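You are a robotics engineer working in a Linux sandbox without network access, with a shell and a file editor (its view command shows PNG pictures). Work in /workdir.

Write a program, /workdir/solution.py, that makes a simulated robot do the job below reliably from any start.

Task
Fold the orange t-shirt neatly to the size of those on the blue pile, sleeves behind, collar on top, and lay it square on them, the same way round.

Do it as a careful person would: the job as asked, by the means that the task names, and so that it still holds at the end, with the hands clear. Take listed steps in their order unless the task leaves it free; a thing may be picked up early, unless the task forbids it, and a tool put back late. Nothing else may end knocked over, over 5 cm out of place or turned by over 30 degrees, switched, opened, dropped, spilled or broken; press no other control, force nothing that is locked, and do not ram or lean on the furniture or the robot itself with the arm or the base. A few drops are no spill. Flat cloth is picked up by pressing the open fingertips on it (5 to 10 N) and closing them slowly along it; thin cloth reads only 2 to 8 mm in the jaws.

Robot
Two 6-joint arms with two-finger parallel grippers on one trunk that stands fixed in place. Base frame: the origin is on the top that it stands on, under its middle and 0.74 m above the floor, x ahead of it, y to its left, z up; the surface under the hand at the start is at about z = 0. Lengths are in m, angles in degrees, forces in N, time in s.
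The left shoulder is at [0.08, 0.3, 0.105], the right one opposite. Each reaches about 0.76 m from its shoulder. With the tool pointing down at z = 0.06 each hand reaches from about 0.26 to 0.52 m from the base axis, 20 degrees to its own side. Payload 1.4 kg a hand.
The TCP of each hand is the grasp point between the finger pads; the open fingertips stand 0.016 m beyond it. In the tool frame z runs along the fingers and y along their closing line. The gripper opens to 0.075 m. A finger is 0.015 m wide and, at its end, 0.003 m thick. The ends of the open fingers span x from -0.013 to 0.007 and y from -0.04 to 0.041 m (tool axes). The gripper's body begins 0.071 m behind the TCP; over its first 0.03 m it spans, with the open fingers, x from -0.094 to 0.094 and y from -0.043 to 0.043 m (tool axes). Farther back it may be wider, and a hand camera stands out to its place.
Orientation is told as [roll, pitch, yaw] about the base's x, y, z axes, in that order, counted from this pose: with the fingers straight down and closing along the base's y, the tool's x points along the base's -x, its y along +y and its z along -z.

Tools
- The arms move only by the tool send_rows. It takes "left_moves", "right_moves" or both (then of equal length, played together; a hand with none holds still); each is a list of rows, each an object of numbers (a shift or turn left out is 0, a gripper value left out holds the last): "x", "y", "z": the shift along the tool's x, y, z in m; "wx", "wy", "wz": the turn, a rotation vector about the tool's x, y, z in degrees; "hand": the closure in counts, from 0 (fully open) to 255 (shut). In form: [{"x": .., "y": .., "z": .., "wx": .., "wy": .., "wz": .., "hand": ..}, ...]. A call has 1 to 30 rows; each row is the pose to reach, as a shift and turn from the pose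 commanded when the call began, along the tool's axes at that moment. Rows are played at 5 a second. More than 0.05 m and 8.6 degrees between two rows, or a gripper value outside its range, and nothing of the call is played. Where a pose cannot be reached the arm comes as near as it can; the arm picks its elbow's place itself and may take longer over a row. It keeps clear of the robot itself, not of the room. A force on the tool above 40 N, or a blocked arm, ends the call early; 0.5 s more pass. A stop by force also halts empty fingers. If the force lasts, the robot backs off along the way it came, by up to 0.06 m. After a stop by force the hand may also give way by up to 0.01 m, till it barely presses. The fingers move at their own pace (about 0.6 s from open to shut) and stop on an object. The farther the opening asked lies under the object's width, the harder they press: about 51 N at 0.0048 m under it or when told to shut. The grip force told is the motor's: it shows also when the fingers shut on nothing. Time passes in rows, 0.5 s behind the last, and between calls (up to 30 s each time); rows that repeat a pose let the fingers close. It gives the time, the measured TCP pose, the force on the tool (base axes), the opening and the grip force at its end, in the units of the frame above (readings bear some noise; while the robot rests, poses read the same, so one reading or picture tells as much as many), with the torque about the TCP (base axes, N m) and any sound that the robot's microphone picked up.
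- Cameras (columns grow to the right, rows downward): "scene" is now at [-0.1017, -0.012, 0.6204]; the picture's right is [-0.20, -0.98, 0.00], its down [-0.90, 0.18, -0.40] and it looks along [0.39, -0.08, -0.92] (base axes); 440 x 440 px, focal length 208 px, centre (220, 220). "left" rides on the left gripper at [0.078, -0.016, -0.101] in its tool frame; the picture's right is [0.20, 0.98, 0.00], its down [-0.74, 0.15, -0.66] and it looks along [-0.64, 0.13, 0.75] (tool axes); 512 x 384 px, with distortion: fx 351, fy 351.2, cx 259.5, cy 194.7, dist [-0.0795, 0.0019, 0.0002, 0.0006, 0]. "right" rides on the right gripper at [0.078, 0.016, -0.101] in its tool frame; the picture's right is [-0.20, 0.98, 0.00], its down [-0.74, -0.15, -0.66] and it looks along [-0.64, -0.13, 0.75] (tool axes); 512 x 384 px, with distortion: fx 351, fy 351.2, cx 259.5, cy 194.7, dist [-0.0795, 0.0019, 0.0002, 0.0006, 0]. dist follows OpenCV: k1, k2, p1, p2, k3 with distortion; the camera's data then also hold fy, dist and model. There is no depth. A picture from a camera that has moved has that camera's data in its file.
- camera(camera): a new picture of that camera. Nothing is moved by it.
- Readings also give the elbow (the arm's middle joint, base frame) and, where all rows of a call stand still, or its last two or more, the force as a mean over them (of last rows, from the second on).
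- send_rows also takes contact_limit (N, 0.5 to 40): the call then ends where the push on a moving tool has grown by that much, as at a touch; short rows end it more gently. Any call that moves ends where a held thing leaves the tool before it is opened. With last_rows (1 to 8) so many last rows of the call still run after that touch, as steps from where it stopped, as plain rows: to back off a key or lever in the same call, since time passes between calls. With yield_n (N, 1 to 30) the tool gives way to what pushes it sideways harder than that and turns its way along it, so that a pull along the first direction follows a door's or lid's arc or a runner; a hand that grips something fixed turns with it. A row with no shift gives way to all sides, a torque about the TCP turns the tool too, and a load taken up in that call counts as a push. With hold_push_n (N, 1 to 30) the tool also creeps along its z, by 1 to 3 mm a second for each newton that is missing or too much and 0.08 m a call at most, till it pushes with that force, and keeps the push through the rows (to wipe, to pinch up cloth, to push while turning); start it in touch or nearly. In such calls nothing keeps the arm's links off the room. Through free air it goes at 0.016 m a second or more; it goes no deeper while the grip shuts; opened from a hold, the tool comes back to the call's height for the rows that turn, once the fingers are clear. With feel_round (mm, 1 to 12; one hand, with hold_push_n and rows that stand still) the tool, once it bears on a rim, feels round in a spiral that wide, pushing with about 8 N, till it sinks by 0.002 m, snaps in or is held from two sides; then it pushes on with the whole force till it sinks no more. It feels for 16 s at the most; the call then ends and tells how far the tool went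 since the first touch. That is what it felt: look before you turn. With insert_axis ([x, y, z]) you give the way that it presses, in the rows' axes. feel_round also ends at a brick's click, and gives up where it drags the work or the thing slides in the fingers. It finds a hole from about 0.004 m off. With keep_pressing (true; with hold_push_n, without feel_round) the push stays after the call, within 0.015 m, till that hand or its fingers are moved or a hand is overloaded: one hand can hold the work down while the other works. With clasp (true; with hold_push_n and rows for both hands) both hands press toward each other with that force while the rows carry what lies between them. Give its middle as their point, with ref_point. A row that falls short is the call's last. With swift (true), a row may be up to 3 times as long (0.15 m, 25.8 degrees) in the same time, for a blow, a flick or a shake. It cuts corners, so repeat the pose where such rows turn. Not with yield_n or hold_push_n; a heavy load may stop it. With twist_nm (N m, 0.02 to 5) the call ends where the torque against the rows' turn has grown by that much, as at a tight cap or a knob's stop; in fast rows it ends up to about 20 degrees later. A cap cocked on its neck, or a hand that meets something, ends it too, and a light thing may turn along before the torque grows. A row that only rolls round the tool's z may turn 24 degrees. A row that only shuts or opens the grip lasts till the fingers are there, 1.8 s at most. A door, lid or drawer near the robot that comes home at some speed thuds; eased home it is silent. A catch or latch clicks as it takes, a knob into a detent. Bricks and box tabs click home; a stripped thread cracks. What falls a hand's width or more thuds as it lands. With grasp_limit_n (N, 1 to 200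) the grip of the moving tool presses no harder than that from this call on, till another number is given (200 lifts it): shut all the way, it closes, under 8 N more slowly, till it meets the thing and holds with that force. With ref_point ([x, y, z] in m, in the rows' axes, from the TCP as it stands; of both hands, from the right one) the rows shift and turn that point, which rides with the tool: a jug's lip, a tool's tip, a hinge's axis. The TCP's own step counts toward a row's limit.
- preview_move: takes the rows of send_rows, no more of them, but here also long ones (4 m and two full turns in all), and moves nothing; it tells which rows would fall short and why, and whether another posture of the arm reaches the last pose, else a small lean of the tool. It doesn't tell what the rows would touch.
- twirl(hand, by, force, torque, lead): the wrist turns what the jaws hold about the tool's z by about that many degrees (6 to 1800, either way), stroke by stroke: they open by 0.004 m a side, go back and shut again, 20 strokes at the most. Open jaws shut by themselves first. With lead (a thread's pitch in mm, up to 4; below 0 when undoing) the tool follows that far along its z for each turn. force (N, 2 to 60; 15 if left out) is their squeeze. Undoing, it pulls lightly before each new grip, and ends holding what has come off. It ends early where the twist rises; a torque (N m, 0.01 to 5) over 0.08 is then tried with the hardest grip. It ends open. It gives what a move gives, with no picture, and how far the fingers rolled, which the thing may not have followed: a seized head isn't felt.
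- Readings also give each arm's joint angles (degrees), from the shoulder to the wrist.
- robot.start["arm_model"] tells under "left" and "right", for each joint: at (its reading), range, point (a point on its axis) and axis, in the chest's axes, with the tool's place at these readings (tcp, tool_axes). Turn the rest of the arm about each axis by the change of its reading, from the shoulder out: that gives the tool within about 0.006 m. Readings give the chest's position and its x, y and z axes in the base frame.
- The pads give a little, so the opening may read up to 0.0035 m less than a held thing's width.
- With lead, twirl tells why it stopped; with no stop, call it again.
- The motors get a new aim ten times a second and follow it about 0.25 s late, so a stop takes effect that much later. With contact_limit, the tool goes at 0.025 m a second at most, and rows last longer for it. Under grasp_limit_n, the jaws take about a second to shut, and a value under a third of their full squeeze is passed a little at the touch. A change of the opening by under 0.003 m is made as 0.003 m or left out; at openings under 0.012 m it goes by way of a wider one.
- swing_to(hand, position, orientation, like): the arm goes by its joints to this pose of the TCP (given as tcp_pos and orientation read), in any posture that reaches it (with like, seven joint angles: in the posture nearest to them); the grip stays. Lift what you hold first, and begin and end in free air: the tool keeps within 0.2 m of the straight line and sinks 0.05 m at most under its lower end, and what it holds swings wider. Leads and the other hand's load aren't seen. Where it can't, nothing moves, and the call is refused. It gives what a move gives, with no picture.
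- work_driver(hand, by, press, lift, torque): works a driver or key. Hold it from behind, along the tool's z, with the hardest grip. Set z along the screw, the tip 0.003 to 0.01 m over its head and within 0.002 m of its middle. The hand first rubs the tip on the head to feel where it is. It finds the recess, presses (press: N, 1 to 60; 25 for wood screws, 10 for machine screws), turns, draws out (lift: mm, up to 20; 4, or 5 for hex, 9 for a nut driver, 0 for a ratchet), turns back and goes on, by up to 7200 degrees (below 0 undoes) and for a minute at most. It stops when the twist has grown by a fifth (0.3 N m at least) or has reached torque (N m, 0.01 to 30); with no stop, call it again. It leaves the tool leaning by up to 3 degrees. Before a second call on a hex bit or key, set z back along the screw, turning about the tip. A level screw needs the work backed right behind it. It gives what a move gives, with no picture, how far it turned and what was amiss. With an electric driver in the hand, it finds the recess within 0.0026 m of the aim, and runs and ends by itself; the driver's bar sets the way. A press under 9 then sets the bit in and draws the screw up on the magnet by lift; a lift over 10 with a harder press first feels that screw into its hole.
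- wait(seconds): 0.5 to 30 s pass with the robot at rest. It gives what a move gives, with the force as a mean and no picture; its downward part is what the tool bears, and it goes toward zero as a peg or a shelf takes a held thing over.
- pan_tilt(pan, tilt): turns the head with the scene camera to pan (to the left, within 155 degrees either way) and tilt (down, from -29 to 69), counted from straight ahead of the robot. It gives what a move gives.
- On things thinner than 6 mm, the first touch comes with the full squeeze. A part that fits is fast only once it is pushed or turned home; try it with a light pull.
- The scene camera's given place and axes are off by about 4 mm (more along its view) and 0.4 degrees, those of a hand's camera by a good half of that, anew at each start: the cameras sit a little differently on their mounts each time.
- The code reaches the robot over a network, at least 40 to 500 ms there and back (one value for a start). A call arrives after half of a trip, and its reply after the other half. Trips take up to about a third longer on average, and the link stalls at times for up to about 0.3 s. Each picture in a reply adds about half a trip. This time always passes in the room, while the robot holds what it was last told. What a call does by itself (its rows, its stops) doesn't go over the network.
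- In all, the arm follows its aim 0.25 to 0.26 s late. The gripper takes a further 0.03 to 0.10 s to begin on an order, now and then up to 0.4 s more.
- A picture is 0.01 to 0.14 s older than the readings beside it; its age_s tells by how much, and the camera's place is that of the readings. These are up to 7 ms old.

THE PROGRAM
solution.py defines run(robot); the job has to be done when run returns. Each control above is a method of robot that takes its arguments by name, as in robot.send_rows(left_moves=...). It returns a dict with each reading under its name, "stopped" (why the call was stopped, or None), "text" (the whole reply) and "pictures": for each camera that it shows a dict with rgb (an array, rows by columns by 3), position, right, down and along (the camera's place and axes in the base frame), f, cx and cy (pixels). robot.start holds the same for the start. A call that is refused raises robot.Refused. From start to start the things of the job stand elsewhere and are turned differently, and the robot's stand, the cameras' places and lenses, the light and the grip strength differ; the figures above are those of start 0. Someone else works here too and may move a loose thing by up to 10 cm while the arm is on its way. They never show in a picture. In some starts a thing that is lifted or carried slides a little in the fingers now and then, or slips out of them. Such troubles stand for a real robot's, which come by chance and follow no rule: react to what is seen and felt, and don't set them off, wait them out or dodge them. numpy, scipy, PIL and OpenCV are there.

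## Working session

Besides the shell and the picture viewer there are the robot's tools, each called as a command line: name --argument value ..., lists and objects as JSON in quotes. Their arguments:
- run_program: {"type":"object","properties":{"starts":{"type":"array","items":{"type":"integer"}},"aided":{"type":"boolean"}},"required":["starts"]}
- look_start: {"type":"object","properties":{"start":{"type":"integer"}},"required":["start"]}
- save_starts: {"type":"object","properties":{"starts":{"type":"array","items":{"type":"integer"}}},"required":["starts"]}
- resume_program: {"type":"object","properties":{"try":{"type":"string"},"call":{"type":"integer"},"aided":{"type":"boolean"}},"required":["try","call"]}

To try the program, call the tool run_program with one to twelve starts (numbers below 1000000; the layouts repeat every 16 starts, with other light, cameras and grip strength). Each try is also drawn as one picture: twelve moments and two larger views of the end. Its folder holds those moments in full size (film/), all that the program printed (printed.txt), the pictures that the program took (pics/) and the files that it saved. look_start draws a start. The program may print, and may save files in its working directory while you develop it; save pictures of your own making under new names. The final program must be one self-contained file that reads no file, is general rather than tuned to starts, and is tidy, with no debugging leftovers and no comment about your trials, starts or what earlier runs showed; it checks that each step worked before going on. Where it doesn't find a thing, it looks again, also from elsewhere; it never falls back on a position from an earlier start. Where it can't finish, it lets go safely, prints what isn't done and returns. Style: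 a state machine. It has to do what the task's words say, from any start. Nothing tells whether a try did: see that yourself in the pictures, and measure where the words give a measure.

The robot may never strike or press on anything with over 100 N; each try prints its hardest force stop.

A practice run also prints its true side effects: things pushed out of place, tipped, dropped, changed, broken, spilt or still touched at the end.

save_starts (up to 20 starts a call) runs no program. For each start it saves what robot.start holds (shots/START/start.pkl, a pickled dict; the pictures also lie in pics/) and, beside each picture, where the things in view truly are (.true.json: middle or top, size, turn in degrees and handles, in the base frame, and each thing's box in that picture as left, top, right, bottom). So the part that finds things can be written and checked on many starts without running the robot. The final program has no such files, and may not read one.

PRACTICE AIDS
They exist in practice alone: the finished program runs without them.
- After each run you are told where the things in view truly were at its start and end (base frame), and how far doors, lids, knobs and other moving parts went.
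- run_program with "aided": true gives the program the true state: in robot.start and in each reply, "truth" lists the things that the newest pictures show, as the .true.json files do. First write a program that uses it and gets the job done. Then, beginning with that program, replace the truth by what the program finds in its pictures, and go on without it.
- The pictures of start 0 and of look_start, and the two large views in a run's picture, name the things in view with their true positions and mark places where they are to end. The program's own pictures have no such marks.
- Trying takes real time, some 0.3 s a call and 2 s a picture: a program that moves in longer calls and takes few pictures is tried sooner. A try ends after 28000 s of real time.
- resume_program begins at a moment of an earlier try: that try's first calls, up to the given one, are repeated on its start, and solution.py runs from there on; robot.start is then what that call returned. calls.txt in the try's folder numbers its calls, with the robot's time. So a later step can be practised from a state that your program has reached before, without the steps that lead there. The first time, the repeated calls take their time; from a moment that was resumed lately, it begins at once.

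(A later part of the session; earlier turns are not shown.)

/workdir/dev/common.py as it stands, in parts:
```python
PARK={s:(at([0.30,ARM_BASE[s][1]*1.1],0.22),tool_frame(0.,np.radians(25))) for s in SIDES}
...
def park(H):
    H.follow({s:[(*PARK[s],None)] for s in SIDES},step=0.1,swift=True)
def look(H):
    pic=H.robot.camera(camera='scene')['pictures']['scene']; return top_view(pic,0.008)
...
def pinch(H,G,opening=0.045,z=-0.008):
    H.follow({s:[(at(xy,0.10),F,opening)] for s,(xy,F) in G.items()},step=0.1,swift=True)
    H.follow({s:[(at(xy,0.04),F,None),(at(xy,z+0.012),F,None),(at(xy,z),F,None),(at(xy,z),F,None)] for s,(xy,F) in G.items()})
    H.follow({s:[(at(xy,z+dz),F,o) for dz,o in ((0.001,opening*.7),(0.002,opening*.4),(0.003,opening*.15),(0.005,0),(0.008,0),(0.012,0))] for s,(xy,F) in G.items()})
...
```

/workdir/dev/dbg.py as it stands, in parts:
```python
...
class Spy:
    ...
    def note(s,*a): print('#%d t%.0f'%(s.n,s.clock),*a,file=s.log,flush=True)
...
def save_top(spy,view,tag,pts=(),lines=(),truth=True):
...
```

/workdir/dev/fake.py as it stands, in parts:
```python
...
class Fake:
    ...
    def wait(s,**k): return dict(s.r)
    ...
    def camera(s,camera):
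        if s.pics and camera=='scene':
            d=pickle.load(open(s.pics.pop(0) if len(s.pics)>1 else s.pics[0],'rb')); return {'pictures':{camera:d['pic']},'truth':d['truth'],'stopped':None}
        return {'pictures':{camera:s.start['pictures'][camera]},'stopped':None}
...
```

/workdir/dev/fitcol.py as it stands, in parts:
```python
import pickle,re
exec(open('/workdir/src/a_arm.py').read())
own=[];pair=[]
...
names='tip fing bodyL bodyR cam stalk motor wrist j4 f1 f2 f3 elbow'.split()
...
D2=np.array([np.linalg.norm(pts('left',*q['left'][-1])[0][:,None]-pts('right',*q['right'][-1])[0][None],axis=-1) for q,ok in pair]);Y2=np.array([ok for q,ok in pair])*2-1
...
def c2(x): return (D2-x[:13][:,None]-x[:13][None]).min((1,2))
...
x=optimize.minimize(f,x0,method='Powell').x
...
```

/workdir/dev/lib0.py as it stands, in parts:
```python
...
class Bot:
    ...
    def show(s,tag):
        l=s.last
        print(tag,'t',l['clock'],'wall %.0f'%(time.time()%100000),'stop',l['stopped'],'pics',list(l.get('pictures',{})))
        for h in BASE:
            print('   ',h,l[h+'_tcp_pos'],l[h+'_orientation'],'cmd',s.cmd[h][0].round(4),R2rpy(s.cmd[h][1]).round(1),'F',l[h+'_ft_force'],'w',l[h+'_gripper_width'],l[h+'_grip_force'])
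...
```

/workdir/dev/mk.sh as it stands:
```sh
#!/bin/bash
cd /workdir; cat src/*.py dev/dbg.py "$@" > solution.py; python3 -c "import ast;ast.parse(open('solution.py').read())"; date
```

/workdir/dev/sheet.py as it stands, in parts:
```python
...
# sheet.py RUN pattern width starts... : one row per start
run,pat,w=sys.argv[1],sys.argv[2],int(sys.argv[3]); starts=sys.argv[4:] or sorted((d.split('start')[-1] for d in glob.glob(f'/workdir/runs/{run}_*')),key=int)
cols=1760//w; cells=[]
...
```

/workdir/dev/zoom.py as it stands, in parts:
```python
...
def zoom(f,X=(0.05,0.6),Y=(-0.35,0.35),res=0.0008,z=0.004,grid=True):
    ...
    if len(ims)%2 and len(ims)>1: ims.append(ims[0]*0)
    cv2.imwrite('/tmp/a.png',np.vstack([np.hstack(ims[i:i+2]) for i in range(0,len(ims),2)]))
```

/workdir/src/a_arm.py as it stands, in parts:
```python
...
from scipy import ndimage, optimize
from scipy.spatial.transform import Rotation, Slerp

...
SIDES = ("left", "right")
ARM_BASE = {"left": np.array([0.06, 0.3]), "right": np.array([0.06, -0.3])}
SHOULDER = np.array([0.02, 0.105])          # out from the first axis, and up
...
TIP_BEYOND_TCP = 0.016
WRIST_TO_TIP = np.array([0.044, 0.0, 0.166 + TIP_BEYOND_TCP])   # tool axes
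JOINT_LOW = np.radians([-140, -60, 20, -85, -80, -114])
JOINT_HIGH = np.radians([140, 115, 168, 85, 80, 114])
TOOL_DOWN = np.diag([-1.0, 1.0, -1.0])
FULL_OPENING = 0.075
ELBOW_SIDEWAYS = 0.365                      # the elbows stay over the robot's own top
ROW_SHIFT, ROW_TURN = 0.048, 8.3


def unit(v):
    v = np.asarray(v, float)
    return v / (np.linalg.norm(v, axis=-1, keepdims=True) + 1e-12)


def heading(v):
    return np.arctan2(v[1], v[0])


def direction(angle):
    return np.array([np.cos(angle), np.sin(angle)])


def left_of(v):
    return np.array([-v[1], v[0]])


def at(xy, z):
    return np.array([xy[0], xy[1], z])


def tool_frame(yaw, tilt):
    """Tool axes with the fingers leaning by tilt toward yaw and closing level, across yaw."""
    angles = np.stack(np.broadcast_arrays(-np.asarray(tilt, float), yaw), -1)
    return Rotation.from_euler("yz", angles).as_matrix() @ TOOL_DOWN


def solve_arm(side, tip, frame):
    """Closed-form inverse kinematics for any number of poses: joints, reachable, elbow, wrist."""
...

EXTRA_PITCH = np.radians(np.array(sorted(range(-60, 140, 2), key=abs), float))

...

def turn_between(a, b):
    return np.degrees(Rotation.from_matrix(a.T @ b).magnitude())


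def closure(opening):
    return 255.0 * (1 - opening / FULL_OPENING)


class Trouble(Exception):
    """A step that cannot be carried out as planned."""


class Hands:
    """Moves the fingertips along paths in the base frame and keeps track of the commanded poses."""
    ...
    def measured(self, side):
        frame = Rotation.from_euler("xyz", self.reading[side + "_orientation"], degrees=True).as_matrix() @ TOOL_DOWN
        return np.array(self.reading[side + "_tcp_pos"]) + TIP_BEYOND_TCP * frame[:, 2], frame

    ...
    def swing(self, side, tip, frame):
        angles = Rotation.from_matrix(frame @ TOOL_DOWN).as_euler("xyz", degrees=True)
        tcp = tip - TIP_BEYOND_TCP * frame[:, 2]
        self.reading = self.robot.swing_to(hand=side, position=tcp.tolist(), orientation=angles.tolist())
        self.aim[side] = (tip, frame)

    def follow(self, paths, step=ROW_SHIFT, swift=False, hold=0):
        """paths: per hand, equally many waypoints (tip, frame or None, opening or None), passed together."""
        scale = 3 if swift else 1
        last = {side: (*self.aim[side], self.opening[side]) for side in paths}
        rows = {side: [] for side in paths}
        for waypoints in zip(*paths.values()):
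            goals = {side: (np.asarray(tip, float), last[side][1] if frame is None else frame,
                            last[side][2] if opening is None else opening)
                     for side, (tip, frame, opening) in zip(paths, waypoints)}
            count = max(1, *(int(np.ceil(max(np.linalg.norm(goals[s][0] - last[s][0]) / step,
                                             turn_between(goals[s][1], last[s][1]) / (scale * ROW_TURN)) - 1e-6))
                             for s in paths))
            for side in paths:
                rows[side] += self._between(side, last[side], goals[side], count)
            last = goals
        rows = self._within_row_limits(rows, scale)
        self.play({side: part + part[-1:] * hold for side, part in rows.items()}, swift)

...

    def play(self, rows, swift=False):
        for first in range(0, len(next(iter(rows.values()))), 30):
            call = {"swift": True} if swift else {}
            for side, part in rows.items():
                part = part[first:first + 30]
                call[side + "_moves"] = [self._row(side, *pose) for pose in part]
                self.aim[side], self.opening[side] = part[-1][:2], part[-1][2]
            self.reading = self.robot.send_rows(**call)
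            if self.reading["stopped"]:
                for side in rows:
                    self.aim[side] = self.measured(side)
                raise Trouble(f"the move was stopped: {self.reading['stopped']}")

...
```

```bash
cd /workdir; cat >> dev/fitcol.py <<'E'
print('----')
for (s,p,F,ok),e in zip(own,extra):
    if not ok and e[1]>0.17: print(s,p.round(3),e[1],e[3],solve_arm(s,p,F)[3].round(3))
c=c2(x)
print('----')
for i in np.argsort(c*(Y2>0)+(Y2<0))[:6]:
    M=D2[i]-x[:13][:,None]-x[:13][None]; a,b=np.unravel_index(M.argmin(),M.shape); print(c[i].round(3),names[a],names[b],D2[i][a,b].round(3))
for i in np.argsort(-c*(Y2<0))[:8]:
    M=D2[i]-x[:13][:,None]-x[:13][None]; a,b=np.unravel_index(M.argmin(),M.shape); print(c[i].round(3),names[a],names[b],D2[i][a,b].round(3),'cam',D2[i][4].min().round(3),D2[i][:,4].min().round(3))
E
python3 dev/fitcol.py | sed -n '/----/,$p'
```

```text
----
left [0.077 0.072 0.05 ] 0.229 [-88.  -6. 123.  56.  -3.  28.] [0.069 0.053 0.236]
right [ 0.059 -0.013  0.   ] 0.287 [74. 37. 93. 74. 18. 35.] [0.162 0.061 0.137]
right [ 0.108 -0.039  0.   ] 0.265 [ 83.  -7. 138.  29. -11.  27.] [ 0.09  -0.064  0.185]
left [0.07  0.126 0.   ] 0.175 [-75.  13. 123.  62.  -7. -19.] [0.128 0.041 0.156]
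left [0.088 0.058 0.   ] 0.244 [ -87.    3.  127.   58.   17. -114.] [0.073 0.051 0.186]
right [ 0.15  -0.108  0.   ] 0.212 [ 83.  -7. 138.  52. -34.  97.] [ 0.084 -0.094  0.175]
right [ 0.197 -0.406  0.05 ] 0.173 [-39. -33. 141.  52.   4. -13.] [ 0.179 -0.397  0.236]
right [ 0.094 -0.094  0.   ] 0.209 [ 81.  -8. 137.  53.  13. -97.] [ 0.092 -0.094  0.187]
right [ 0.097 -0.032  0.   ] 0.271 [ 83.   1. 128.  39.  -9.  37.] [ 0.094 -0.035  0.187]
right [ 0.109 -0.132  0.   ] 0.175 [ 88.   8. 128.  59.  -7. -27.] [ 0.069 -0.049  0.163]
left [0.109 0.035 0.   ] 0.27 [-82. -12. 143.  21.   6. -11.] [0.092 0.079 0.181]
left [0.105 0.023 0.   ] 0.281 [-80.   7. 121.  52.  13. -94.] [0.106 0.023 0.187]
right [ 0.073 -0.085  0.   ] 0.215 [ 75.  24. 110.  68.   9.  20.] [0.141 0.006 0.149]
left [0.095 0.097 0.   ] 0.206 [-81.  19. 114.  65.   0.   1.] [0.109 0.    0.16 ]
right [ 0.086 -0.101  0.12 ] 0.2 [ 96.  -9. 111.  80.  -3. -54.] [ 0.038 -0.073  0.299]
right [ 0.081 -0.075  0.05 ] 0.226 [ 80.  -9. 125.  64.  -7.  90.] [ 0.101 -0.079  0.236]
right [ 0.224 -0.352  0.   ] 0.172 [-15. -33. 154.  38.  -5.  12.] [ 0.199 -0.338  0.185]
left [0.237 0.405 0.   ] 0.206 [ 37. -36. 158.  25. -12.  18.] [0.174 0.387 0.175]
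right [ 0.088 -0.092  0.12 ] 0.21 [ 84. -12. 112.  84. -15. 105.] [ 0.081 -0.089  0.307]
left [0.231 0.287 0.05 ] 0.171 [  6. -41. 146.  51. -18.  35.] [0.188 0.314 0.23 ]
right [ 0.078 -0.098  0.   ] 0.202 [ 79.   1. 130.  51.   1.  24.] [ 0.107 -0.057  0.18 ]
right [ 0.226 -0.39   0.   ] 0.189 [-33. -35. 156.  32.   9. -17.] [ 0.181 -0.379  0.181]
right [ 0.129 -0.052  0.05 ] 0.257 [ 87.  15. 105.  70.  -9. -40.] [0.077 0.016 0.216]
left [0.172 0.152 0.   ] 0.185 [-77. -17. 147.  50.  10.  90.] [0.097 0.135 0.171]
right [ 0.15  -0.155  0.   ] 0.171 [ 60. -16. 143.  46.   2. -13.] [ 0.156 -0.136  0.186]
right [ 0.184 -0.074  0.   ] 0.257 [ 75.  -4. 136.  40. -33.  75.] [ 0.119 -0.072  0.176]
----
-0.065 wrist wrist 0.043
-0.061 motor wrist 0.045
-0.061 motor motor 0.045
-0.058 motor motor 0.048
-0.056 j4 f1 0.015
-0.047 wrist wrist 0.061
0.033 motor cam 0.078 cam 0.168 0.062
0.024 wrist wrist 0.131 cam 0.091 0.137
0.02 cam fing 0.05 cam 0.045 0.098
0.019 wrist f1 0.125 cam 0.163 0.057
0.019 bodyR bodyR 0.068 cam 0.16 0.091
0.016 bodyR motor 0.093 cam 0.067 0.084
0.015 wrist motor 0.122 cam 0.088 0.186
0.015 motor motor 0.12 cam 0.118 0.186
```

```bash
cd /workdir; sed -i '/^print(.----.)/,$d' dev/fitcol.py; sed -i '/^D=\[\];Y=/,$d' dev/fitcol.py; cat >> dev/fitcol.py <<'E'
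S=np.array([-1 if o[0]=='left' else 1 for o in own]); Pp=np.array([o[1] for o in own]); F=np.array([o[2] for o in own]); Y=np.array([o[3] for o in own])*2-1
J,_,E,W=[np.array(a) for a in zip(*[solve_arm(o[0],o[1],o[2]) for o in own])]
B=np.array([at(ARM_BASE[o[0]],0) for o in own]); SH=B+np.stack([0.02*np.cos(J[:,0]),0.02*np.sin(J[:,0]),0*S+0.105],1)
def segs(P,a,b):
    d=(b-a)[...,None,:]; v=P-a[...,None,:]; t=np.clip((v*d).sum(-1)/(d*d).sum(-1),0,1); return np.linalg.norm(v-t[...,None]*d,axis=-1)
def clear(x,detail=False):
    T=np.array([[0,0,-0.03],[-0.03,0,-0.1],[x[0],0,x[1]],[-0.044,0,-0.182]])
    P=Pp[:,None]+np.einsum('nij,kj->nki',F,T); r=x[2:6]
    d=np.stack([segs(P,B,B+[0,0,0.105])-x[6],segs(P,SH,E)-x[7],segs(P,np.array([x[9],0,0]),np.array([x[10],0,0.5]))-x[8]],1)-r
    return d if detail else d.min((1,2))
x0=np.array([0.08,-0.12,0.03,0.05,0.03,0.055,0.06,0.04,0.04,0.0,-0.02])
f=lambda x:np.logaddexp(0,-Y*clear(x)/0.004).sum()+1000*((x-x0)**2).sum()
x=optimize.minimize(f,x0,method='Powell').x; print(x.round(3)); c=clear(x); y=Y
print('err',(c*y<0).mean(),'worst blocked',np.sort(c[y<0])[::-1][:8].round(3),'worst free',np.sort(c[y>0])[:8].round(3))
d=clear(x,True)
for i in np.argsort(-c*(Y<0))[:6]: print(np.unravel_index(d[i].argmin(),(3,4)),c[i].round(3),Pp[i].round(3),np.degrees(J[i]).round())
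from collections import Counter
print(Counter(tuple(map(int,np.unravel_index(d[i].argmin(),(3,4)))) for i in np.where(Y<0)[0]))
E
python3 dev/fitcol.py
```

```text
1025 855 1076 822
[ 0.079 -0.126  0.03   0.084  0.026  0.067  0.05   0.037  0.064 -0.004
 -0.161]
err 0.054634146341463415 worst blocked [0.031 0.027 0.021 0.02  0.019 0.018 0.016 0.015] worst free [-0.026 -0.022 -0.021 -0.02  -0.019 -0.018 -0.016 -0.016]
(np.int64(1), np.int64(1)) 0.031 [0.172 0.152 0.   ] [-77. -17. 147.  50.  10.  90.]
(np.int64(1), np.int64(1)) 0.027 [ 0.179 -0.19   0.   ] [ 80.  -7. 145.  53. -20. -60.]
(np.int64(1), np.int64(1)) 0.021 [ 0.128 -0.176  0.   ] [ 90. -10. 144.  56. -11. -49.]
(np.int64(1), np.int64(1)) 0.02 [ 0.15  -0.226  0.   ] [ 76.   3. 140.  61. -15. -30.]
(np.int64(1), np.int64(2)) 0.019 [0.171 0.25  0.   ] [-43.  -1. 138.  59.   7.  23.]
(np.int64(1), np.int64(1)) 0.018 [ 0.122 -0.164  0.   ] [ 94. -13. 146.  54. -11. -60.]
Counter({(1, 1): 94, (1, 2): 37, (2, 1): 14, (0, 2): 13, (2, 2): 6, (2, 3): 4, (2, 0): 1, (0, 1): 1})
```

```bash
cd /workdir; sed -i '/^def clear/,$d' dev/fitcol.py; cat >> dev/fitcol.py <<'E'
def clear(x,detail=False):
    T=np.array([[0,0,-0.03],[x[11],0,x[12]],[x[0],0,x[1]],[-0.044,0,-0.182],[x[13],x[14],x[15]],[x[13],-x[14],x[15]]])
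    P=Pp[:,None]+np.einsum('nij,kj->nki',F,T); r=np.r_[x[2:6],x[16],x[16]]
    d=np.stack([segs(P,B,B+[0,0,0.105])-x[6],segs(P,SH,E)-x[7],segs(P,np.array([x[9],0,0]),np.array([x[10],0,0.5]))-x[8]],1)-r
    return d if detail else d.min((1,2))
best=None
rng=np.random.default_rng(0)
for k in range(6):
    x0=np.array([0.08,-0.12,0.03,0.05,0.03,0.055,0.06,0.04,0.04,0.0,-0.1,-0.04,-0.1,0,0.05,-0.1,0.03])
    f=lambda x:np.logaddexp(0,-Y*clear(x)/0.004).sum()+500*((x-x0)**2).sum()
    r=optimize.minimize(f,x0+rng.normal(0,0.02,17),method='Powell',options={'maxfev':5000}); x=r.x; c=clear(x); y=Y
    print(round(r.fun),x.round(3).tolist()); print('  err',(c*y<0).mean(),'worst blocked',np.sort(c[y<0])[::-1][:6].round(3),'worst free',np.sort(c[y>0])[:6].round(3))
E
python3 dev/fitcol.py
```

```text
1025 855 1076 822
160 [0.087, -0.121, 0.019, 0.062, 0.003, 0.083, 0.063, 0.054, 0.098, -0.027, -0.232, -0.039, -0.066, 0.001, 0.057, -0.078, 0.006]
  err 0.04780487804878049 worst blocked [0.025 0.025 0.022 0.021 0.02  0.018] worst free [-0.041 -0.036 -0.016 -0.011 -0.01  -0.008]
155 [0.08, -0.124, 0.024, 0.077, 0.017, 0.055, 0.058, 0.045, 0.094, -0.028, -0.228, -0.046, -0.104, -0.002, 0.049, -0.049, 0.016]
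  err 0.04682926829268293 worst blocked [0.031 0.027 0.02  0.016 0.015 0.015] worst free [-0.03  -0.027 -0.019 -0.015 -0.014 -0.011]
164 [0.087, -0.128, 0.041, 0.086, 0.033, 0.091, 0.041, 0.024, 0.07, -0.027, -0.227, -0.052, -0.086, -0.013, -0.05, -0.089, 0.052]
  err 0.04975609756097561 worst blocked [0.035 0.022 0.02  0.017 0.017 0.017] worst free [-0.022 -0.017 -0.017 -0.017 -0.014 -0.014]
160 [0.086, -0.127, 0.037, 0.072, 0.031, 0.084, 0.044, 0.027, 0.071, -0.021, -0.228, -0.059, -0.08, -0.019, 0.039, -0.086, 0.059]
  err 0.04878048780487805 worst blocked [0.034 0.022 0.021 0.018 0.017 0.017] worst free [-0.021 -0.018 -0.017 -0.015 -0.015 -0.014]
162 [0.091, -0.111, 0.015, 0.045, -0.006, 0.053, 0.079, 0.038, 0.105, -0.021, -0.238, -0.053, -0.081, -0.007, 0.062, -0.089, 0.004]
  err 0.05170731707317073 worst blocked [0.037 0.021 0.017 0.017 0.016 0.015] worst free [-0.025 -0.021 -0.016 -0.015 -0.015 -0.014]
163 [0.089, -0.11, 0.018, 0.053, 0.004, 0.063, 0.07, 0.031, 0.095, -0.026, -0.223, -0.058, -0.082, -0.025, 0.029, -0.078, 0.042]
  err 0.04780487804878049 worst blocked [0.033 0.022 0.02  0.019 0.016 0.016] worst free [-0.025 -0.021 -0.017 -0.016 -0.015 -0.015]
```

```bash
cd /workdir; python3 - <<'E'
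s=open('src/a_arm.py').read()
s=s.replace('''EXTRA_PITCH =''','''def distance_to_segment(points, a, b):
    along, offset = (b - a)[..., None, :], points - a[..., None, :]
    t = np.clip((offset * along).sum(-1) / (along * along).sum(-1), 0, 1)
    return np.linalg.norm(offset - t[..., None] * along, axis=-1)


def hand_balls(tip, frame):
    return tip[..., None, :] + np.swapaxes(frame @ HAND_BALLS.T, -1, -2)


def room_to_body(side, tip, frame, elbow):
    """How far the hand stays from its own arm and from the head's post."""
    balls, foot = hand_balls(tip, frame), at(ARM_BASE[side], 0.0)
    shoulder = at(ARM_BASE[side], SHOULDER[1])
    gaps = np.minimum.reduce([distance_to_segment(balls, foot, shoulder) - 0.058,
                              distance_to_segment(balls, shoulder, elbow) - 0.045,
                              distance_to_segment(balls, *HEAD_POST) - 0.094])
    return (gaps - HAND_RADII).min(-1)


def room_between_arms(poses):
    """poses: per side (tip, frame), any number of them."""
    balls = []
    for side in SIDES:
        tip, frame = poses[side]
        _, _, elbow, wrist = solve_arm(side, tip, frame)
        forearm = wrist[..., None, :] + FOREARM_SPOTS[:, None] * (elbow + [0, 0, 0.05] - wrist)[..., None, :]
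        balls.append(np.concatenate([hand_balls(tip, frame), forearm], -2))
    radii = np.r_[ARM_TO_ARM_RADII, np.full(len(FOREARM_SPOTS), 0.05)]
    gaps = np.linalg.norm(balls[0][..., :, None, :] - balls[1][..., None, :, :], axis=-1) - radii[:, None] - radii
    return gaps.min((-1, -2))


EXTRA_PITCH =''')
s=s.replace('''ROW_SHIFT, ROW_TURN''','''HAND_BALLS = np.array([[0, 0, -0.03], [-0.045, 0, -0.1], [0.08, 0, -0.124], -WRIST_TO_TIP])
HAND_RADII = np.array([0.025, 0.075, 0.02, 0.055])
ARM_TO_ARM_RADII = np.array([0.035, 0.062, 0.03, 0.062])
FOREARM_SPOTS = np.array([0.2, 0.4, 0.6, 0.8])
HEAD_POST = np.array([[-0.028, 0, 0], [-0.228, 0, 0.5]])
ROW_SHIFT, ROW_TURN''',1)
open('src/a_arm.py','w').write(s)
E
cat >> dev/common.py <<'E'
def resync(robot):
    robot=Spy(robot)
    robot.start=robot.wait(seconds=0.5)
    H=Hands(robot)
    for s in SIDES: H.swing(s,*PARK[s])
    return robot,H
TILTS=np.radians(np.arange(-40,66,5))
def frames_for(side,stations,slack=15,flips=(-1,1)):
    "stations: [(xy,close)], same flip and deviation for all"
    best=None
    for flip in flips:
        for dev in np.radians(np.arange(-slack,slack+1,5)):
            cost=abs(dev); Fs=[]
            for xy,close in stations:
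                F=tool_frame(close+dev+flip*np.pi/2,TILTS); ok=True
                for z in (0.06,0.0):
                    j,o,e,w=solve_arm(side,at(xy,z),F); ok=ok&o&(room_to_body(side,at(xy,z),F,e)>0.02)
                c=np.abs(TILTS)+0.2*np.abs(j[:,5])+np.where(ok,0,100); i=c.argmin(); cost+=c[i]; Fs.append(F[i])
            if best is None or cost<best[0]: best=(cost,Fs)
    return best
def descr(F): return 'yaw%.0f tilt%.0f'%(np.degrees(heading(F[:2,1])-np.pi/2),np.degrees(np.arcsin(F[2,0]*-1)))
A=np.array
E
cat > dev/exp4.py <<'E'
def run(robot):
    robot,H=resync(robot)
    try:
        G={'left':(A([0.503,0.122]),np.radians(0)),'right':(A([0.497,-0.15]),np.radians(-20))}
        yc=-0.05; D=0.285; sg={'left':1,'right':-1}
        Q={s:A([0.58,yc+sg[s]*D/2]) for s in SIDES}
        F={s:frames_for(s,[G[s],(Q[s],0.)],slack=45)[1] for s in SIDES}
        robot.note({s:[descr(f) for f in F[s]] for s in SIDES})
        pinch(H,{s:(G[s][0],F[s][0]) for s in SIDES},0.04)
        H.follow({s:[(at(H.tip(s),0.1),None,None),(A([0.33,Q[s][1],0.46]),F[s][1],None)] for s in SIDES})
        H.follow({s:[(A([0.33,Q[s][1],z]),F[s][1],None) for z in (0.38,0.48,0.38,0.48,0.48)] for s in SIDES},step=0.14,swift=True)
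        robot.camera(camera='scene')
        H.follow({s:[(A([0.2,Q[s][1],0.46]),F[s][1],None),(A([0.5,Q[s][1],0.08]),F[s][1],None),(at(Q[s],0.01),F[s][1],None)] for s in SIDES})
        robot.camera(camera='scene')
        H.follow({s:[(H.tip(s),None,0.03),(H.tip(s)+[0.02,0,0.01],None,0.04),(H.tip(s)+[0.02,0,0.1],None,None)] for s in SIDES})
        park(H); v=look(H); save_top(robot,v,'flat')
    except Exception as e:
        robot.note('EXC',traceback.format_exc()); print('EXC',e)
E
dev/mk.sh dev/common.py dev/exp4.py; python3 dev/fake.py 4; grep "^#" /tmp/fk_start4/log.txt
```

```text
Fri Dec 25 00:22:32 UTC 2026
EXC the left hand cannot reach [0.33  0.092 0.46 ]
4 clock 5
#3 t0 {'left': ['yaw-265 tilt-0', 'yaw-265 tilt-35'], 'right': ['yaw50 tilt10', 'yaw70 tilt30']}
#6 t5 EXC Traceback (most recent call last):
```

```bash
cd /workdir; python3 - <<'E'
s=open('src/a_arm.py').read()
i=s.index('EXTRA_PITCH ='); j=s.index('def turn_between')
s=s[:i]+'''EXTRA_PITCH, EXTRA_ROLL = (grid.ravel() for grid in np.meshgrid(np.radians(np.arange(-60, 140, 2.0)),
                                                                np.radians(np.arange(-60, 61, 6.0))))
ROLLS = Rotation.from_euler("z", EXTRA_ROLL).as_matrix()


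def nearest_frame(side, tip, frame):
    """The frame, pitched in the arm's plane and rolled by as little as makes the pose reachable (or None)."""
    def usable(frames):
        _, reachable, elbow, _ = solve_arm(side, tip, frames)
        return reachable & (room_to_body(side, tip, frames, elbow) > 0.015)

    if usable(frame):
        return frame
    axis = at(-left_of(unit(tip[:2] - ARM_BASE[side])), 0.0)
    frames = Rotation.from_rotvec(EXTRA_PITCH[:, None] * axis).as_matrix() @ frame @ ROLLS
    cost = np.where(usable(frames), EXTRA_PITCH ** 2 + 2 * EXTRA_ROLL ** 2, np.inf)
    return frames[cost.argmin()] if np.isfinite(cost.min()) else None


'''+s[j:]
open('src/a_arm.py','w').write(s)
s=open('dev/common.py').read()
s=s.replace("0.2*np.abs(j[:,5])+np.where(ok,0,100); i=c.argmin(); cost+=c[i]","0.1*j[:,5]**4/2+np.where(ok,0,100); i=c.argmin(); cost+=c[i]")
open('dev/common.py','w').write(s)
E
dev/mk.sh dev/common.py dev/exp4.py; python3 dev/fake.py 4; grep "^#" /tmp/fk_start4/log.txt
```

```text
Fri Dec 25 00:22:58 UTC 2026
4 clock 23
#3 t0 {'left': ['yaw-70 tilt10', 'yaw-70 tilt35'], 'right': ['yaw50 tilt10', 'yaw70 tilt30']}
```

resume_program --try "006_start4" --call 63 --aided true

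```text
start 4: the program ran to its end; ended at 140 s after 15 calls; force stops 0; side effects: none; picture: runs/009_start4/film.png
truly, at the start (base frame, m): orange t-shirt middle [0.183, -0.14, 0.028], its own corners (two of the hem, then the upper outer ends) [[0.125, -0.11, 0.002], [0.136, -0.202, 0.002], [0.161, -0.234, 0.001], [0.156, -0.051, 0.001]], the middle of its top edge [0.277, -0.18, 0.002], 20% lying open; folded blue t-shirt middle [0.247, 0.321, 0.031], turned -88.0 degrees; folded blue t-shirt middle [0.257, 0.325, 0.01], turned -91.0 degrees
truly, at the end (base frame, m): orange t-shirt middle [0.513, -0.09, 0.025], its own corners (two of the hem, then the upper outer ends) [[0.503, 0.063, 0.013], [0.509, 0.003, 0.012], [0.485, -0.139, 0.005], [0.465, -0.059, 0.001]], the middle of its top edge [0.563, -0.191, 0.002], 21% lying open; folded blue t-shirt middle [0.247, 0.321, 0.031], turned -88.0 degrees; folded blue t-shirt middle [0.257, 0.325, 0.01], turned -91.0 degrees
```

```bash
cd /workdir/runs; tail -3 006_start4/calls.txt; ls -d 0*|tail -1; cat 009*/log.txt | cut -c1-220
```

```text
61 112.4 s send_rows
62 114.1 s send_rows
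63 114.4 s camera
009_start4
  1 wait t115.8 w1
  2 swing_to t117.0 w2 L [0.2925, 0.3312, 0.233] F[-2.1, -1.4, -4.5] w0.0396 g0
  3 swing_to t118.2 w3 R [0.294, -0.3293, 0.232] F[-2.1, -0.8, -4.7] w0.0400 g0
#3 t118 {'left': ['yaw-70 tilt10', 'yaw-70 tilt35'], 'right': ['yaw50 tilt10', 'yaw70 tilt30']}
  4 send_rows t120.1 w4 L [0.4992, 0.1265, 0.1127] F[13.3, -4.5, 3.8] w0.0396 g0 R [0.4923, -0.1492, 0.1114] F[-9.9, -3.3, -4.3] w0.0400 g0 n=4
  5 send_rows t121.9 w9 L [0.5022, 0.1243, 0.019] F[4.8, -1.7, 6.2] w0.0396 g0 R [0.4947, -0.1503, 0.0215] F[9.0, 3.3, 8.7] w0.0400 g0 n=5
  6 send_rows t123.9 w23 L [0.5028, 0.1232, 0.0212] F[-5.8, 1.6, -1.4] w0.0023 g60 R [0.4946, -0.1492, 0.0236] F[-12.1, -2.9, -1.5] w0.0022 g60 n=6
  7 send_rows t127.8 w51 L [0.3224, 0.1005, 0.4598] F[6.1, -0.7, 9.0] w0.0023 g60 R [0.3202, -0.1996, 0.4623] F[-1.0, 4.2, -5.2] w0.0022 g60 n=15
  8 send_rows t129.9 w59 L [0.3186, 0.1008, 0.4811] F[0.5, -0.3, -2.4] w0.0023 g59 R [0.3186, -0.1976, 0.4804] F[2.4, 0.8, 2.0] w0.0022 g60 n=6
  9 camera t129.9 w61 scene oc [[0.322, 0.097, 0.479], [0.354, -0.159, 0.428], [0.337, -0.211, 0.166], [0.316, 0.081, 0.151]] neck [0.321, -0.073, 0.106] open 0.17 top 0.503
  10 send_rows t132.6 w71 L [0.2104, 0.1009, 0.4668] F[3.6, 0.4, 7.2] w0.0023 g60 R [0.2064, -0.2014, 0.463] F[0.2, -0.2, 4.5] w0.0022 g60 n=30 | right hand out of reach, approached as far as the arm can: row 7 (row 7: j
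  11 send_rows t134.9 w81 L [0.4961, 0.0216, 0.3365] F[-10.2, 3.7, -10.1] w0.0023 g60 R [0.5093, -0.1224, 0.4717] F[-2.2, -1.9, -4.3] w0.0022 g60 n=8 | right hand out of reach, approached as far as the arm can: row 8 (ro
  12 camera t134.9 w83 scene oc [[0.502, 0.02, 0.33], [0.528, -0.081, 0.42], [0.486, -0.134, 0.159], [0.47, -0.063, 0.018]] neck [0.558, -0.175, 0.093] open 0.13 top 0.477
  13 send_rows t136.8 w91 L [0.5102, 0.0288, 0.3541] F[-6.6, 1.2, -5.2] w0.0403 g0 R [0.5075, -0.1244, 0.4799] F[-3.6, -0.8, -2.8] w0.0402 g0 n=4 | right hand out of reach, approached as far as the arm can: row 2 (row 2:
  14 send_rows t139.2 w95 L [0.216, 0.2643, 0.2976] F[1.1, -2.4, -2.3] w0.0403 g0 R [0.231, -0.2689, 0.3179] F[-1.2, -0.8, 3.4] w0.0402 g0 n=4 | left hand out of reach, approached as far as the arm can: row 4 (row 4: joi
  15 camera t139.2 w96 scene oc [[0.503, 0.063, 0.013], [0.509, 0.003, 0.012], [0.485, -0.139, 0.005], [0.465, -0.059, 0.001]] neck [0.563, -0.191, 0.002] open 0.21 top 0.085
```

```bash
cd /workdir; grep -h "out of" runs/009*/log.txt | cut -d'|' -f2- | cut -c1-400
```

```text
 right hand out of reach, approached as far as the arm can: row 7 (row 7: joint 4 at its end (1 is at the shoulder); short by 0.002 m and 4.0 degrees)
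 right hand out of reach, approached as far as the arm can: row 8 (row 8: the arm is stretched; short by 0.019 m and 0.0 degrees)
 right hand out of reach, approached as far as the arm can: row 2 (row 2: the arm is stretched; short by 0.02 m and 2.0 degrees)
 left hand out of reach, approached as far as the arm can: row 4 (row 4: joint 4 at its end (1 is at the shoulder); short by 0.014 m and 2.0 degrees)
```

```bash
cd /workdir; python3 - <<'E'
s=open('src/a_arm.py').read()
i=s.index('EXTRA_PITCH, EXTRA_ROLL ='); j=s.index('def closure')
s=s[:i]+'''def usable(side, tip, frame):
    _, reachable, elbow, _ = solve_arm(side, tip, frame)
    return reachable & (room_to_body(side, tip, frame, elbow) > 0.02)


def wrist_angles(side, tip, frame):
    """Pitch in the arm's plane, splay out of it and roll, the last two kept within their ranges."""
    joints = solve_arm(side, tip, frame)[0]
    pitch = np.pi / 2 - joints[1] - joints[2] - joints[3]
    return np.r_[pitch, np.clip(joints[4:], JOINT_LOW[4:] + 1e-3, JOINT_HIGH[4:] - 1e-3)]


def wrist_frame(side, tip, angles):
    local = Rotation.from_euler("YZX", angles.reshape(-1, 3) * [-1, 1, 1]).as_matrix() @ TOOL_AHEAD
    local = local.reshape(*angles.shape, 3)
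    out = tip[..., :2] - ARM_BASE[side]
    aside = np.clip((local @ WRIST_TO_TIP)[..., 1] / np.linalg.norm(out, axis=-1), -1, 1)
    swing = np.arctan2(out[..., 1], out[..., 0]) - np.arcsin(aside)
    return Rotation.from_euler("z", swing.reshape(-1, 1)).as_matrix().reshape(local.shape) @ local


def reachable_angles(side, tips, angles):
    """The wrist angles along a path, each pitched by as little as brings its pose within reach."""
    angles = angles.copy()
    bad = ~usable(side, tips, wrist_frame(side, tips, angles))
    if bad.any():
        options = angles[bad][:, None] + EXTRA_PITCH[:, None] * [1, 0, 0]
        good = usable(side, tips[bad][:, None], wrist_frame(side, tips[bad][:, None], options))
        if not good.any(1).all():
            raise Trouble(f"the {side} hand cannot reach {tips[bad][good.any(1).argmin()].round(3)}")
        angles[bad] = options[np.arange(len(options)), good.argmax(1)]
    return angles


'''+s[j:]
s=s.replace('''class Trouble(Exception):
    """A step that cannot be carried out as planned."""


''','')
s=s.replace('''def unit(v):''','''class Trouble(Exception):
    """A step that cannot be carried out as planned."""


def unit(v):''')
s=s.replace('''FULL_OPENING =''','''TOOL_AHEAD = np.array([[0.0, 0, 1], [0, 1, 0], [-1, 0, 0]])
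EXTRA_PITCH = np.radians(sorted(range(-70, 150), key=abs))
FULL_OPENING =''',1)
s=s.replace('ROW_SHIFT, ROW_TURN = 0.048, 8.3','ROW_SHIFT, ROW_TURN = 0.05, np.radians(8.6)')
i=s.index('    def follow('); j=s.index('    def play(')
s=s[:i]+'''    def plan(self, paths, step=0.045, swift=False):
        """Rows for paths: per hand, equally many waypoints (tip, frame or None, opening or None)."""
        scale = 3 if swift else 1
        last = {side: np.r_[self.aim[side][0], wrist_angles(side, *self.aim[side]), self.opening[side]]
                for side in paths}
        wanted = {side: self.aim[side][1] for side in paths}
        rows = {side: [] for side in paths}
        for waypoints in zip(*paths.values()):
            goal = {}
            for side, (tip, frame, opening) in zip(paths, waypoints):
                wanted[side] = wanted[side] if frame is None else frame
                goal[side] = np.r_[tip, wrist_angles(side, np.asarray(tip, float), wanted[side]),
                                   last[side][6] if opening is None else opening]
                goal[side][3:6] = reachable_angles(side, goal[side][None, :3], goal[side][None, 3:6])
            times = np.linspace(0, 1, 25)
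            for _ in range(5):
                poses = {side: self._stretch(side, last[side], goal[side], times) for side in paths}
                sizes = np.max([self._row_sizes(*poses[side][:2], step, scale * ROW_TURN) for side in paths], 0)
                if len(times) != 25 and sizes.max() < 1.04:
                    break
                progress = np.r_[0, np.cumsum(sizes + 1e-6)]
                count = int(np.ceil(progress[-1] * (1 if len(times) == 25 else 1.1) - 1e-3)) or 1
                times = np.interp(np.linspace(0, progress[-1], count + (count == 24) + 1), progress, times)
            else:
                raise Trouble("no smooth way for the wrist")
            for side in paths:
                rows[side] += list(zip(*poses[side]))[1:]
            last = goal
        return rows

    @staticmethod
    def _stretch(side, start, goal, times):
        states = start + times[:, None] * (goal - start)
        tips = states[:, :3]
        angles = np.vstack([states[:1, 3:6], reachable_angles(side, tips[1:], states[1:, 3:6])])
        return tips, wrist_frame(side, tips, angles), states[:, 6]

    @staticmethod
    def _row_sizes(tips, frames, shift, turn):
        shifts = np.linalg.norm(np.diff(tips - TIP_BEYOND_TCP * frames[:, :, 2], axis=0), axis=1)
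        turns = Rotation.from_matrix(np.swapaxes(frames[:-1], 1, 2) @ frames[1:]).magnitude()
        return np.maximum(shifts / shift, turns / (0.95 * turn))

    def follow(self, paths, step=0.045, swift=False):
        self.play(self.plan(paths, step, swift), swift)

'''+s[j:]
s=s.replace('''            if self.reading["stopped"]:
                for side in rows:
                    self.aim[side] = self.measured(side)
                raise Trouble(f"the move was stopped: {self.reading['stopped']}")''','''            if self.reading["stopped"] or "out of reach" in self.reading["text"]:
                for side in rows:
                    self.aim[side] = self.measured(side)
                raise Trouble(f"a move ended early: {self.reading['stopped'] or 'out of reach'}")''')
s=s.replace('from scipy.spatial.transform import Rotation, Slerp','from scipy.spatial.transform import Rotation')
open('src/a_arm.py','w').write(s)
E
sed -i 's/(A(\[0.2,Q\[s\]\[1\],0.46\])/(A([0.23,Q[s][1],0.44])/' dev/exp4.py
dev/mk.sh dev/common.py dev/exp4.py; time python3 dev/fake.py 4; cut -c1-150 /tmp/fk_start4/log.txt
```

```text
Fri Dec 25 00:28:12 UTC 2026
4 clock 17
  1 wait t0.0 w0
  2 swing_to t0.0 w0 L [0.2932381078121488, 0.33, 0.2345009245925864] F[0.5, -0.2, -0.2] w0.0750 g0
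  3 swing_to t0.0 w0 R [0.2932381078121488, -0.33, 0.2345009245925864] F[-0.9, 0.8, -0.7] w0.0750 g0
#3 t0 {'left': ['yaw-70 tilt10', 'yaw-70 tilt35'], 'right': ['yaw50 tilt10', 'yaw70 tilt30']}
  4 send_rows t1.5 w0 L [0.50104, 0.12504, 0.11559] F[0.5, -0.2, -0.2] w0.0400 g50 R [0.49496, -0.15222, 0.11571] F[-0.9, 0.8, -0.7] w0.0400 g50 n=4 |
  5 send_rows t3.2 w0 L [0.50205, 0.12461, 0.00776] F[0.5, -0.2, -0.2] w0.0400 g50 R [0.49522, -0.15213, 0.00775] F[-0.9, 0.8, -0.7] w0.0400 g50 n=5 |
  6 send_rows t5.1 w0 L [0.50205, 0.12461, 0.01976] F[0.5, -0.2, -0.2] w0.0030 g50 R [0.49522, -0.15213, 0.01975] F[-0.9, 0.8, -0.7] w0.0030 g50 n=6 |
  7 send_rows t8.2 w0 L [0.32136, 0.10432, 0.46646] F[0.5, -0.2, -0.2] w0.0030 g50 R [0.31908, -0.2019, 0.46694] F[-0.9, 0.8, -0.7] w0.0030 g50 n=12 |
  8 send_rows t9.9 w0 L [0.32092, 0.10458, 0.48527] F[0.5, -0.2, -0.2] w0.0030 g50 R [0.31864, -0.202, 0.48603] F[-0.9, 0.8, -0.7] w0.0030 g50 n=5 | 
  9 camera t9.9 w0 scene
  10 send_rows t13.8 w0 L [0.57686, 0.10113, 0.02311] F[0.5, -0.2, -0.2] w0.0030 g50 R [0.57727, -0.20002, 0.02385] F[-0.9, 0.8, -0.7] w0.0030 g50 n=1
  11 camera t13.8 w0 scene
  12 send_rows t15.3 w0 L [0.59495, 0.10166, 0.12211] F[0.5, -0.2, -0.2] w0.0400 g50 R [0.59493, -0.20028, 0.12302] F[-0.9, 0.8, -0.7] w0.0400 g50 n=4
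  13 send_rows t16.8 w0 L [0.29324, 0.33001, 0.2345] F[0.5, -0.2, -0.2] w0.0400 g50 R [0.29324, -0.33, 0.23449] F[-0.9, 0.8, -0.7] w0.0400 g50 n=4 | 
  14 camera t16.8 w0 scene
real	0m0.853s
user	0m0.837s
sys	0m0.098s
```

resume_program --try "006_start4" --call 63 --aided true

```text
start 4: the program ran to its end; ended at 138 s after 14 calls; force stops 0; side effects: none; picture: runs/010_start4/film.png
truly, at the start (base frame, m): orange t-shirt middle [0.183, -0.14, 0.028], its own corners (two of the hem, then the upper outer ends) [[0.125, -0.11, 0.002], [0.136, -0.202, 0.002], [0.161, -0.234, 0.001], [0.156, -0.051, 0.001]], the middle of its top edge [0.277, -0.18, 0.002], 20% lying open; folded blue t-shirt middle [0.247, 0.321, 0.031], turned -88.0 degrees; folded blue t-shirt middle [0.257, 0.325, 0.01], turned -91.0 degrees
truly, at the end (base frame, m): orange t-shirt middle [0.41, -0.076, 0.006], its own corners (two of the hem, then the upper outer ends) [[0.597, 0.101, 0.002], [0.531, -0.166, 0.002], [0.344, -0.225, 0.001], [0.303, 0.061, 0.001]], the middle of its top edge [0.223, -0.1, 0.002], 85% lying open; folded blue t-shirt middle [0.247, 0.321, 0.031], turned -88.0 degrees; folded blue t-shirt middle [0.257, 0.325, 0.01], turned -91.0 degrees
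```

```bash
cd /workdir; cat runs/010*/log.txt | cut -c1-180 | tail -9; cat > dev/show.py <<'E'
# show.py RUN_DIR items: cam numbers; 'zN' gives a top zoom
import sys,pickle
sys.path.insert(0,'/workdir/dev')
from zoom import *
import glob
d=glob.glob('/workdir/runs/'+sys.argv[1]+'*')[0] if not sys.argv[1].startswith('/') else sys.argv[1]
ims=[]; H=int(sys.argv[2])
for a in sys.argv[3:]:
    if a[0]=='z': im=zoom(f'{d}/cam{int(a[1:]):03d}.pkl',X=(0.05,0.65),Y=(-0.35,0.4 if a[0]=='z' else .35))
    else:
        p=pickle.load(open(f'{d}/cam{int(a):03d}.pkl','rb'))['pic']; im=p['rgb'][...,::-1]
        if 'dist' in p: im=im[::-1,::-1]
    k=H/im.shape[0]; im=cv2.resize(im,None,fx=k,fy=k,interpolation=cv2.INTER_AREA if k<1 else cv2.INTER_CUBIC); cv2.putText(im,a,(3,14),0,0.5,(0,255,255),1); ims.append(im)
rows=[[]]
for im in ims:
    if sum(i.shape[1] for i in rows[-1])+im.shape[1]>1800: rows.append([])
    rows[-1].append(im)
rows=[np.hstack(r) for r in rows]; w=max(r.shape[1] for r in rows)
cv2.imwrite('/tmp/a.png',np.vstack([np.pad(r,((0,0),(0,w-r.shape[1]),(0,0))) for r in rows]))
E
python3 dev/show.py 010 500 9 11 z14
```

```text
  6 send_rows t123.7 w16 L [0.5024, 0.1233, 0.0222] F[-2.1, 0.1, -0.9] w0.0032 g39 R [0.4956, -0.1496, 0.0233] F[-3.9, -0.2, 0.5] w0.0022 g60 n=6
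  7 send_rows t126.8 w30 L [0.3201, 0.1037, 0.4661] F[3.5, -2.9, 7.3] w0.0032 g38 R [0.3173, -0.1977, 0.4647] F[0.6, 1.5, 3.6] w0.0022 g60 n=12
  8 send_rows t128.6 w36 L [0.3193, 0.1002, 0.4832] F[0.8, 0.2, 0.6] w0.0032 g38 R [0.314, -0.1999, 0.4828] F[-1.2, 2.4, -10.0] w0.0022 g60 n=5
  9 camera t128.6 w39 scene oc [[0.32, 0.094, 0.471], [0.354, -0.166, 0.43], [0.341, -0.216, 0.169], [0.333, 0.093, 0.15]] neck [0.304, -0.083, 0.106] open 0.14 top 0.504
  10 send_rows t132.9 w56 L [0.5753, 0.0993, 0.0242] F[-16.9, 2.4, -1.8] w0.0032 g38 R [0.5796, -0.1981, 0.0305] F[-12.5, 0.8, -0.5] w0.0022 g60 n=16
  11 camera t132.9 w58 scene oc [[0.572, 0.101, 0.006], [0.547, -0.173, 0.001], [0.344, -0.225, 0.001], [0.303, 0.061, 0.001]] neck [0.223, -0.1, 0.002] open 0.83 top 0.031
  12 send_rows t135.9 w69 L [0.5935, 0.0995, 0.1142] F[-7.1, 1.5, -4.6] w0.0403 g0 R [0.5965, -0.2009, 0.1211] F[2.0, -0.5, -1.4] w0.0402 g0 n=4
  13 send_rows t137.6 w71 L [0.2936, 0.3316, 0.2322] F[-0.9, -1.6, -1.3] w0.0403 g0 R [0.2948, -0.3265, 0.2417] F[-0.9, -2.3, 2.3] w0.0402 g0 n=4
  14 camera t137.6 w71 scene oc [[0.597, 0.101, 0.002], [0.531, -0.166, 0.002], [0.344, -0.225, 0.001], [0.303, 0.061, 0.001]] neck [0.223, -0.1, 0.002] open 0.85 top 0.024
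```

View /tmp/a.png

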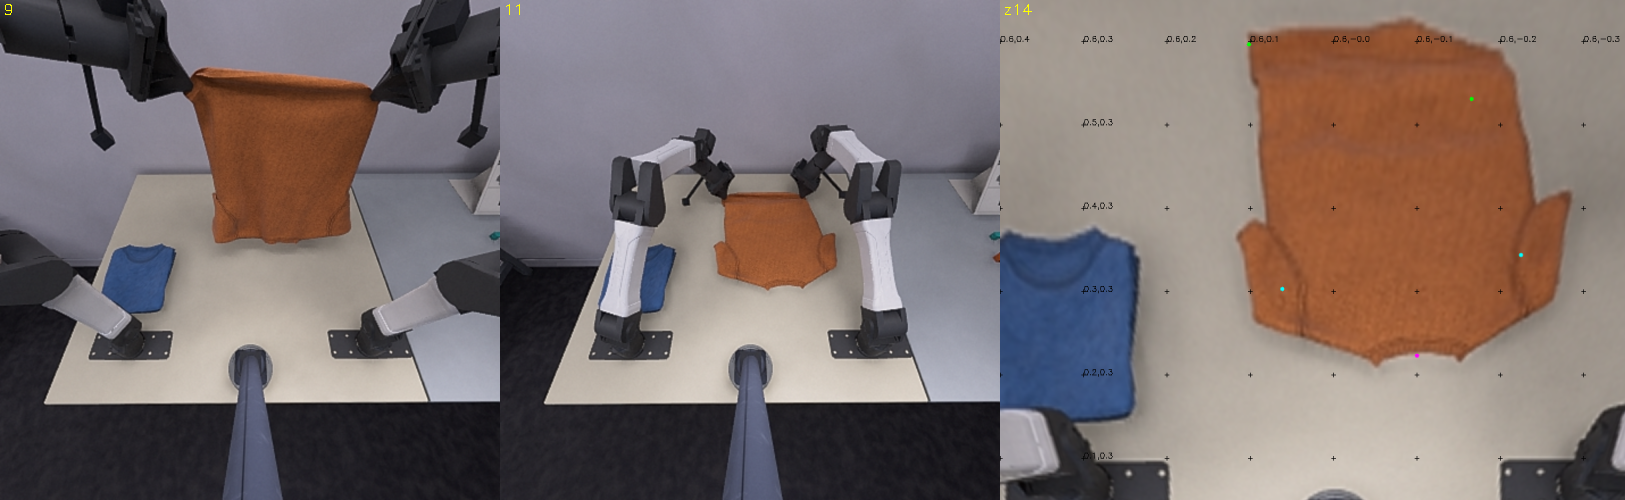

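```bash
cd /workdir; cat >> dev/common.py <<'E'
def fold(H,moves,rise=0.75,zend=0.012,opening=0.04,slack=20,lead=0.0):
    "moves: side->(pick,place)"
    F={}
    for s,(p,q) in moves.items():
        c=heading(q-p); cost,F[s]=frames_for(s,[(p,c),(q,c)],slack=slack); H.robot.note(s,cost,[descr(f) for f in F[s]])
    pinch(H,{s:(p,F[s][0]) for s,(p,q) in moves.items()},opening)
    paths={}
    for s,(p,q) in moves.items():
        r=np.linalg.norm(q-p)/2
        paths[s]=[(at(p+(q-p)*(1-np.cos(a))/2,zend*a/np.pi+rise*r*np.sin(a)),F[s][0] if a<1.5 else F[s][1],None) for a in np.radians([25,55,90,125,155,180])]
    H.follow(paths,step=0.035)
    H.robot.camera(camera='scene')
    H.follow({s:[(at(q,zend),None,0.02),(at(q+unit(q-p)*0.012,zend+0.008),None,0.03),(at(q+unit(q-p)*0.02,zend+0.04),None,0.03),(at(q+unit(q-p)*0.02,0.1),None,None)] for s,(p,q) in moves.items()})
E
cat > dev/exp5.py <<'E'
def run(robot):
    robot,H=resync(robot)
    try:
        O=A([0.214,-0.102]); a=direction(np.radians(7)); l=left_of(a)
        def mir(p,u0): return p-2*((p-O)@l-u0)*l
        p1,p2=A([0.315,0.09]),A([0.575,0.087])
        fold(H,{'right':(p1,mir(p1,0.09)),'left':(p2,mir(p2,0.09))})
        park(H); look(H)
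        p1,p2=A([0.335,-0.262]),A([0.54,-0.207])
        fold(H,{'right':(p1,mir(p1,-0.09))})
        park(H); look(H)
        fold(H,{'right':(p2,mir(p2,-0.09))})
        park(H); look(H)
    except Exception as e:
        robot.note('EXC',traceback.format_exc()); print('EXC',e)
E
dev/mk.sh dev/common.py dev/exp5.py; python3 dev/fake.py 4; grep "^#" /tmp/fk_start4/log.txt; tail -1 runs/010*/calls.txt
```

```text
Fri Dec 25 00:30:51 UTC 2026
4 clock 32
#3 t0 right 0.20244610184424872 ['yaw7 tilt10', 'yaw7 tilt-0']
#3 t0 left 1.4013362496821782 ['yaw2 tilt30', 'yaw2 tilt45']
#11 t11 right 0.002870013064882144 ['yaw7 tilt-0', 'yaw7 tilt-0']
#19 t22 right 0.6111642487156664 ['yaw7 tilt15', 'yaw7 tilt20']
77 137.8 s camera
```

resume_program --try "010_start4" --call 77 --aided true

```text
start 4: the program ran to its end; ended at 143 s after 4 calls; force stops 0; side effects: none; picture: runs/011_start4/film.png
truly, at the start (base frame, m): orange t-shirt middle [0.183, -0.14, 0.028], its own corners (two of the hem, then the upper outer ends) [[0.125, -0.11, 0.002], [0.136, -0.202, 0.002], [0.161, -0.234, 0.001], [0.156, -0.051, 0.001]], the middle of its top edge [0.277, -0.18, 0.002], 20% lying open; folded blue t-shirt middle [0.247, 0.321, 0.031], turned -88.0 degrees; folded blue t-shirt middle [0.257, 0.325, 0.01], turned -91.0 degrees
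truly, at the end (base frame, m): orange t-shirt middle [0.41, -0.076, 0.006], its own corners (two of the hem, then the upper outer ends) [[0.597, 0.101, 0.002], [0.531, -0.166, 0.002], [0.344, -0.225, 0.001], [0.303, 0.061, 0.001]], the middle of its top edge [0.223, -0.1, 0.002], 85% lying open; folded blue t-shirt middle [0.247, 0.321, 0.031], turned -88.0 degrees; folded blue t-shirt middle [0.257, 0.325, 0.01], turned -91.0 degrees
EXC a move ended early: out of reach
```

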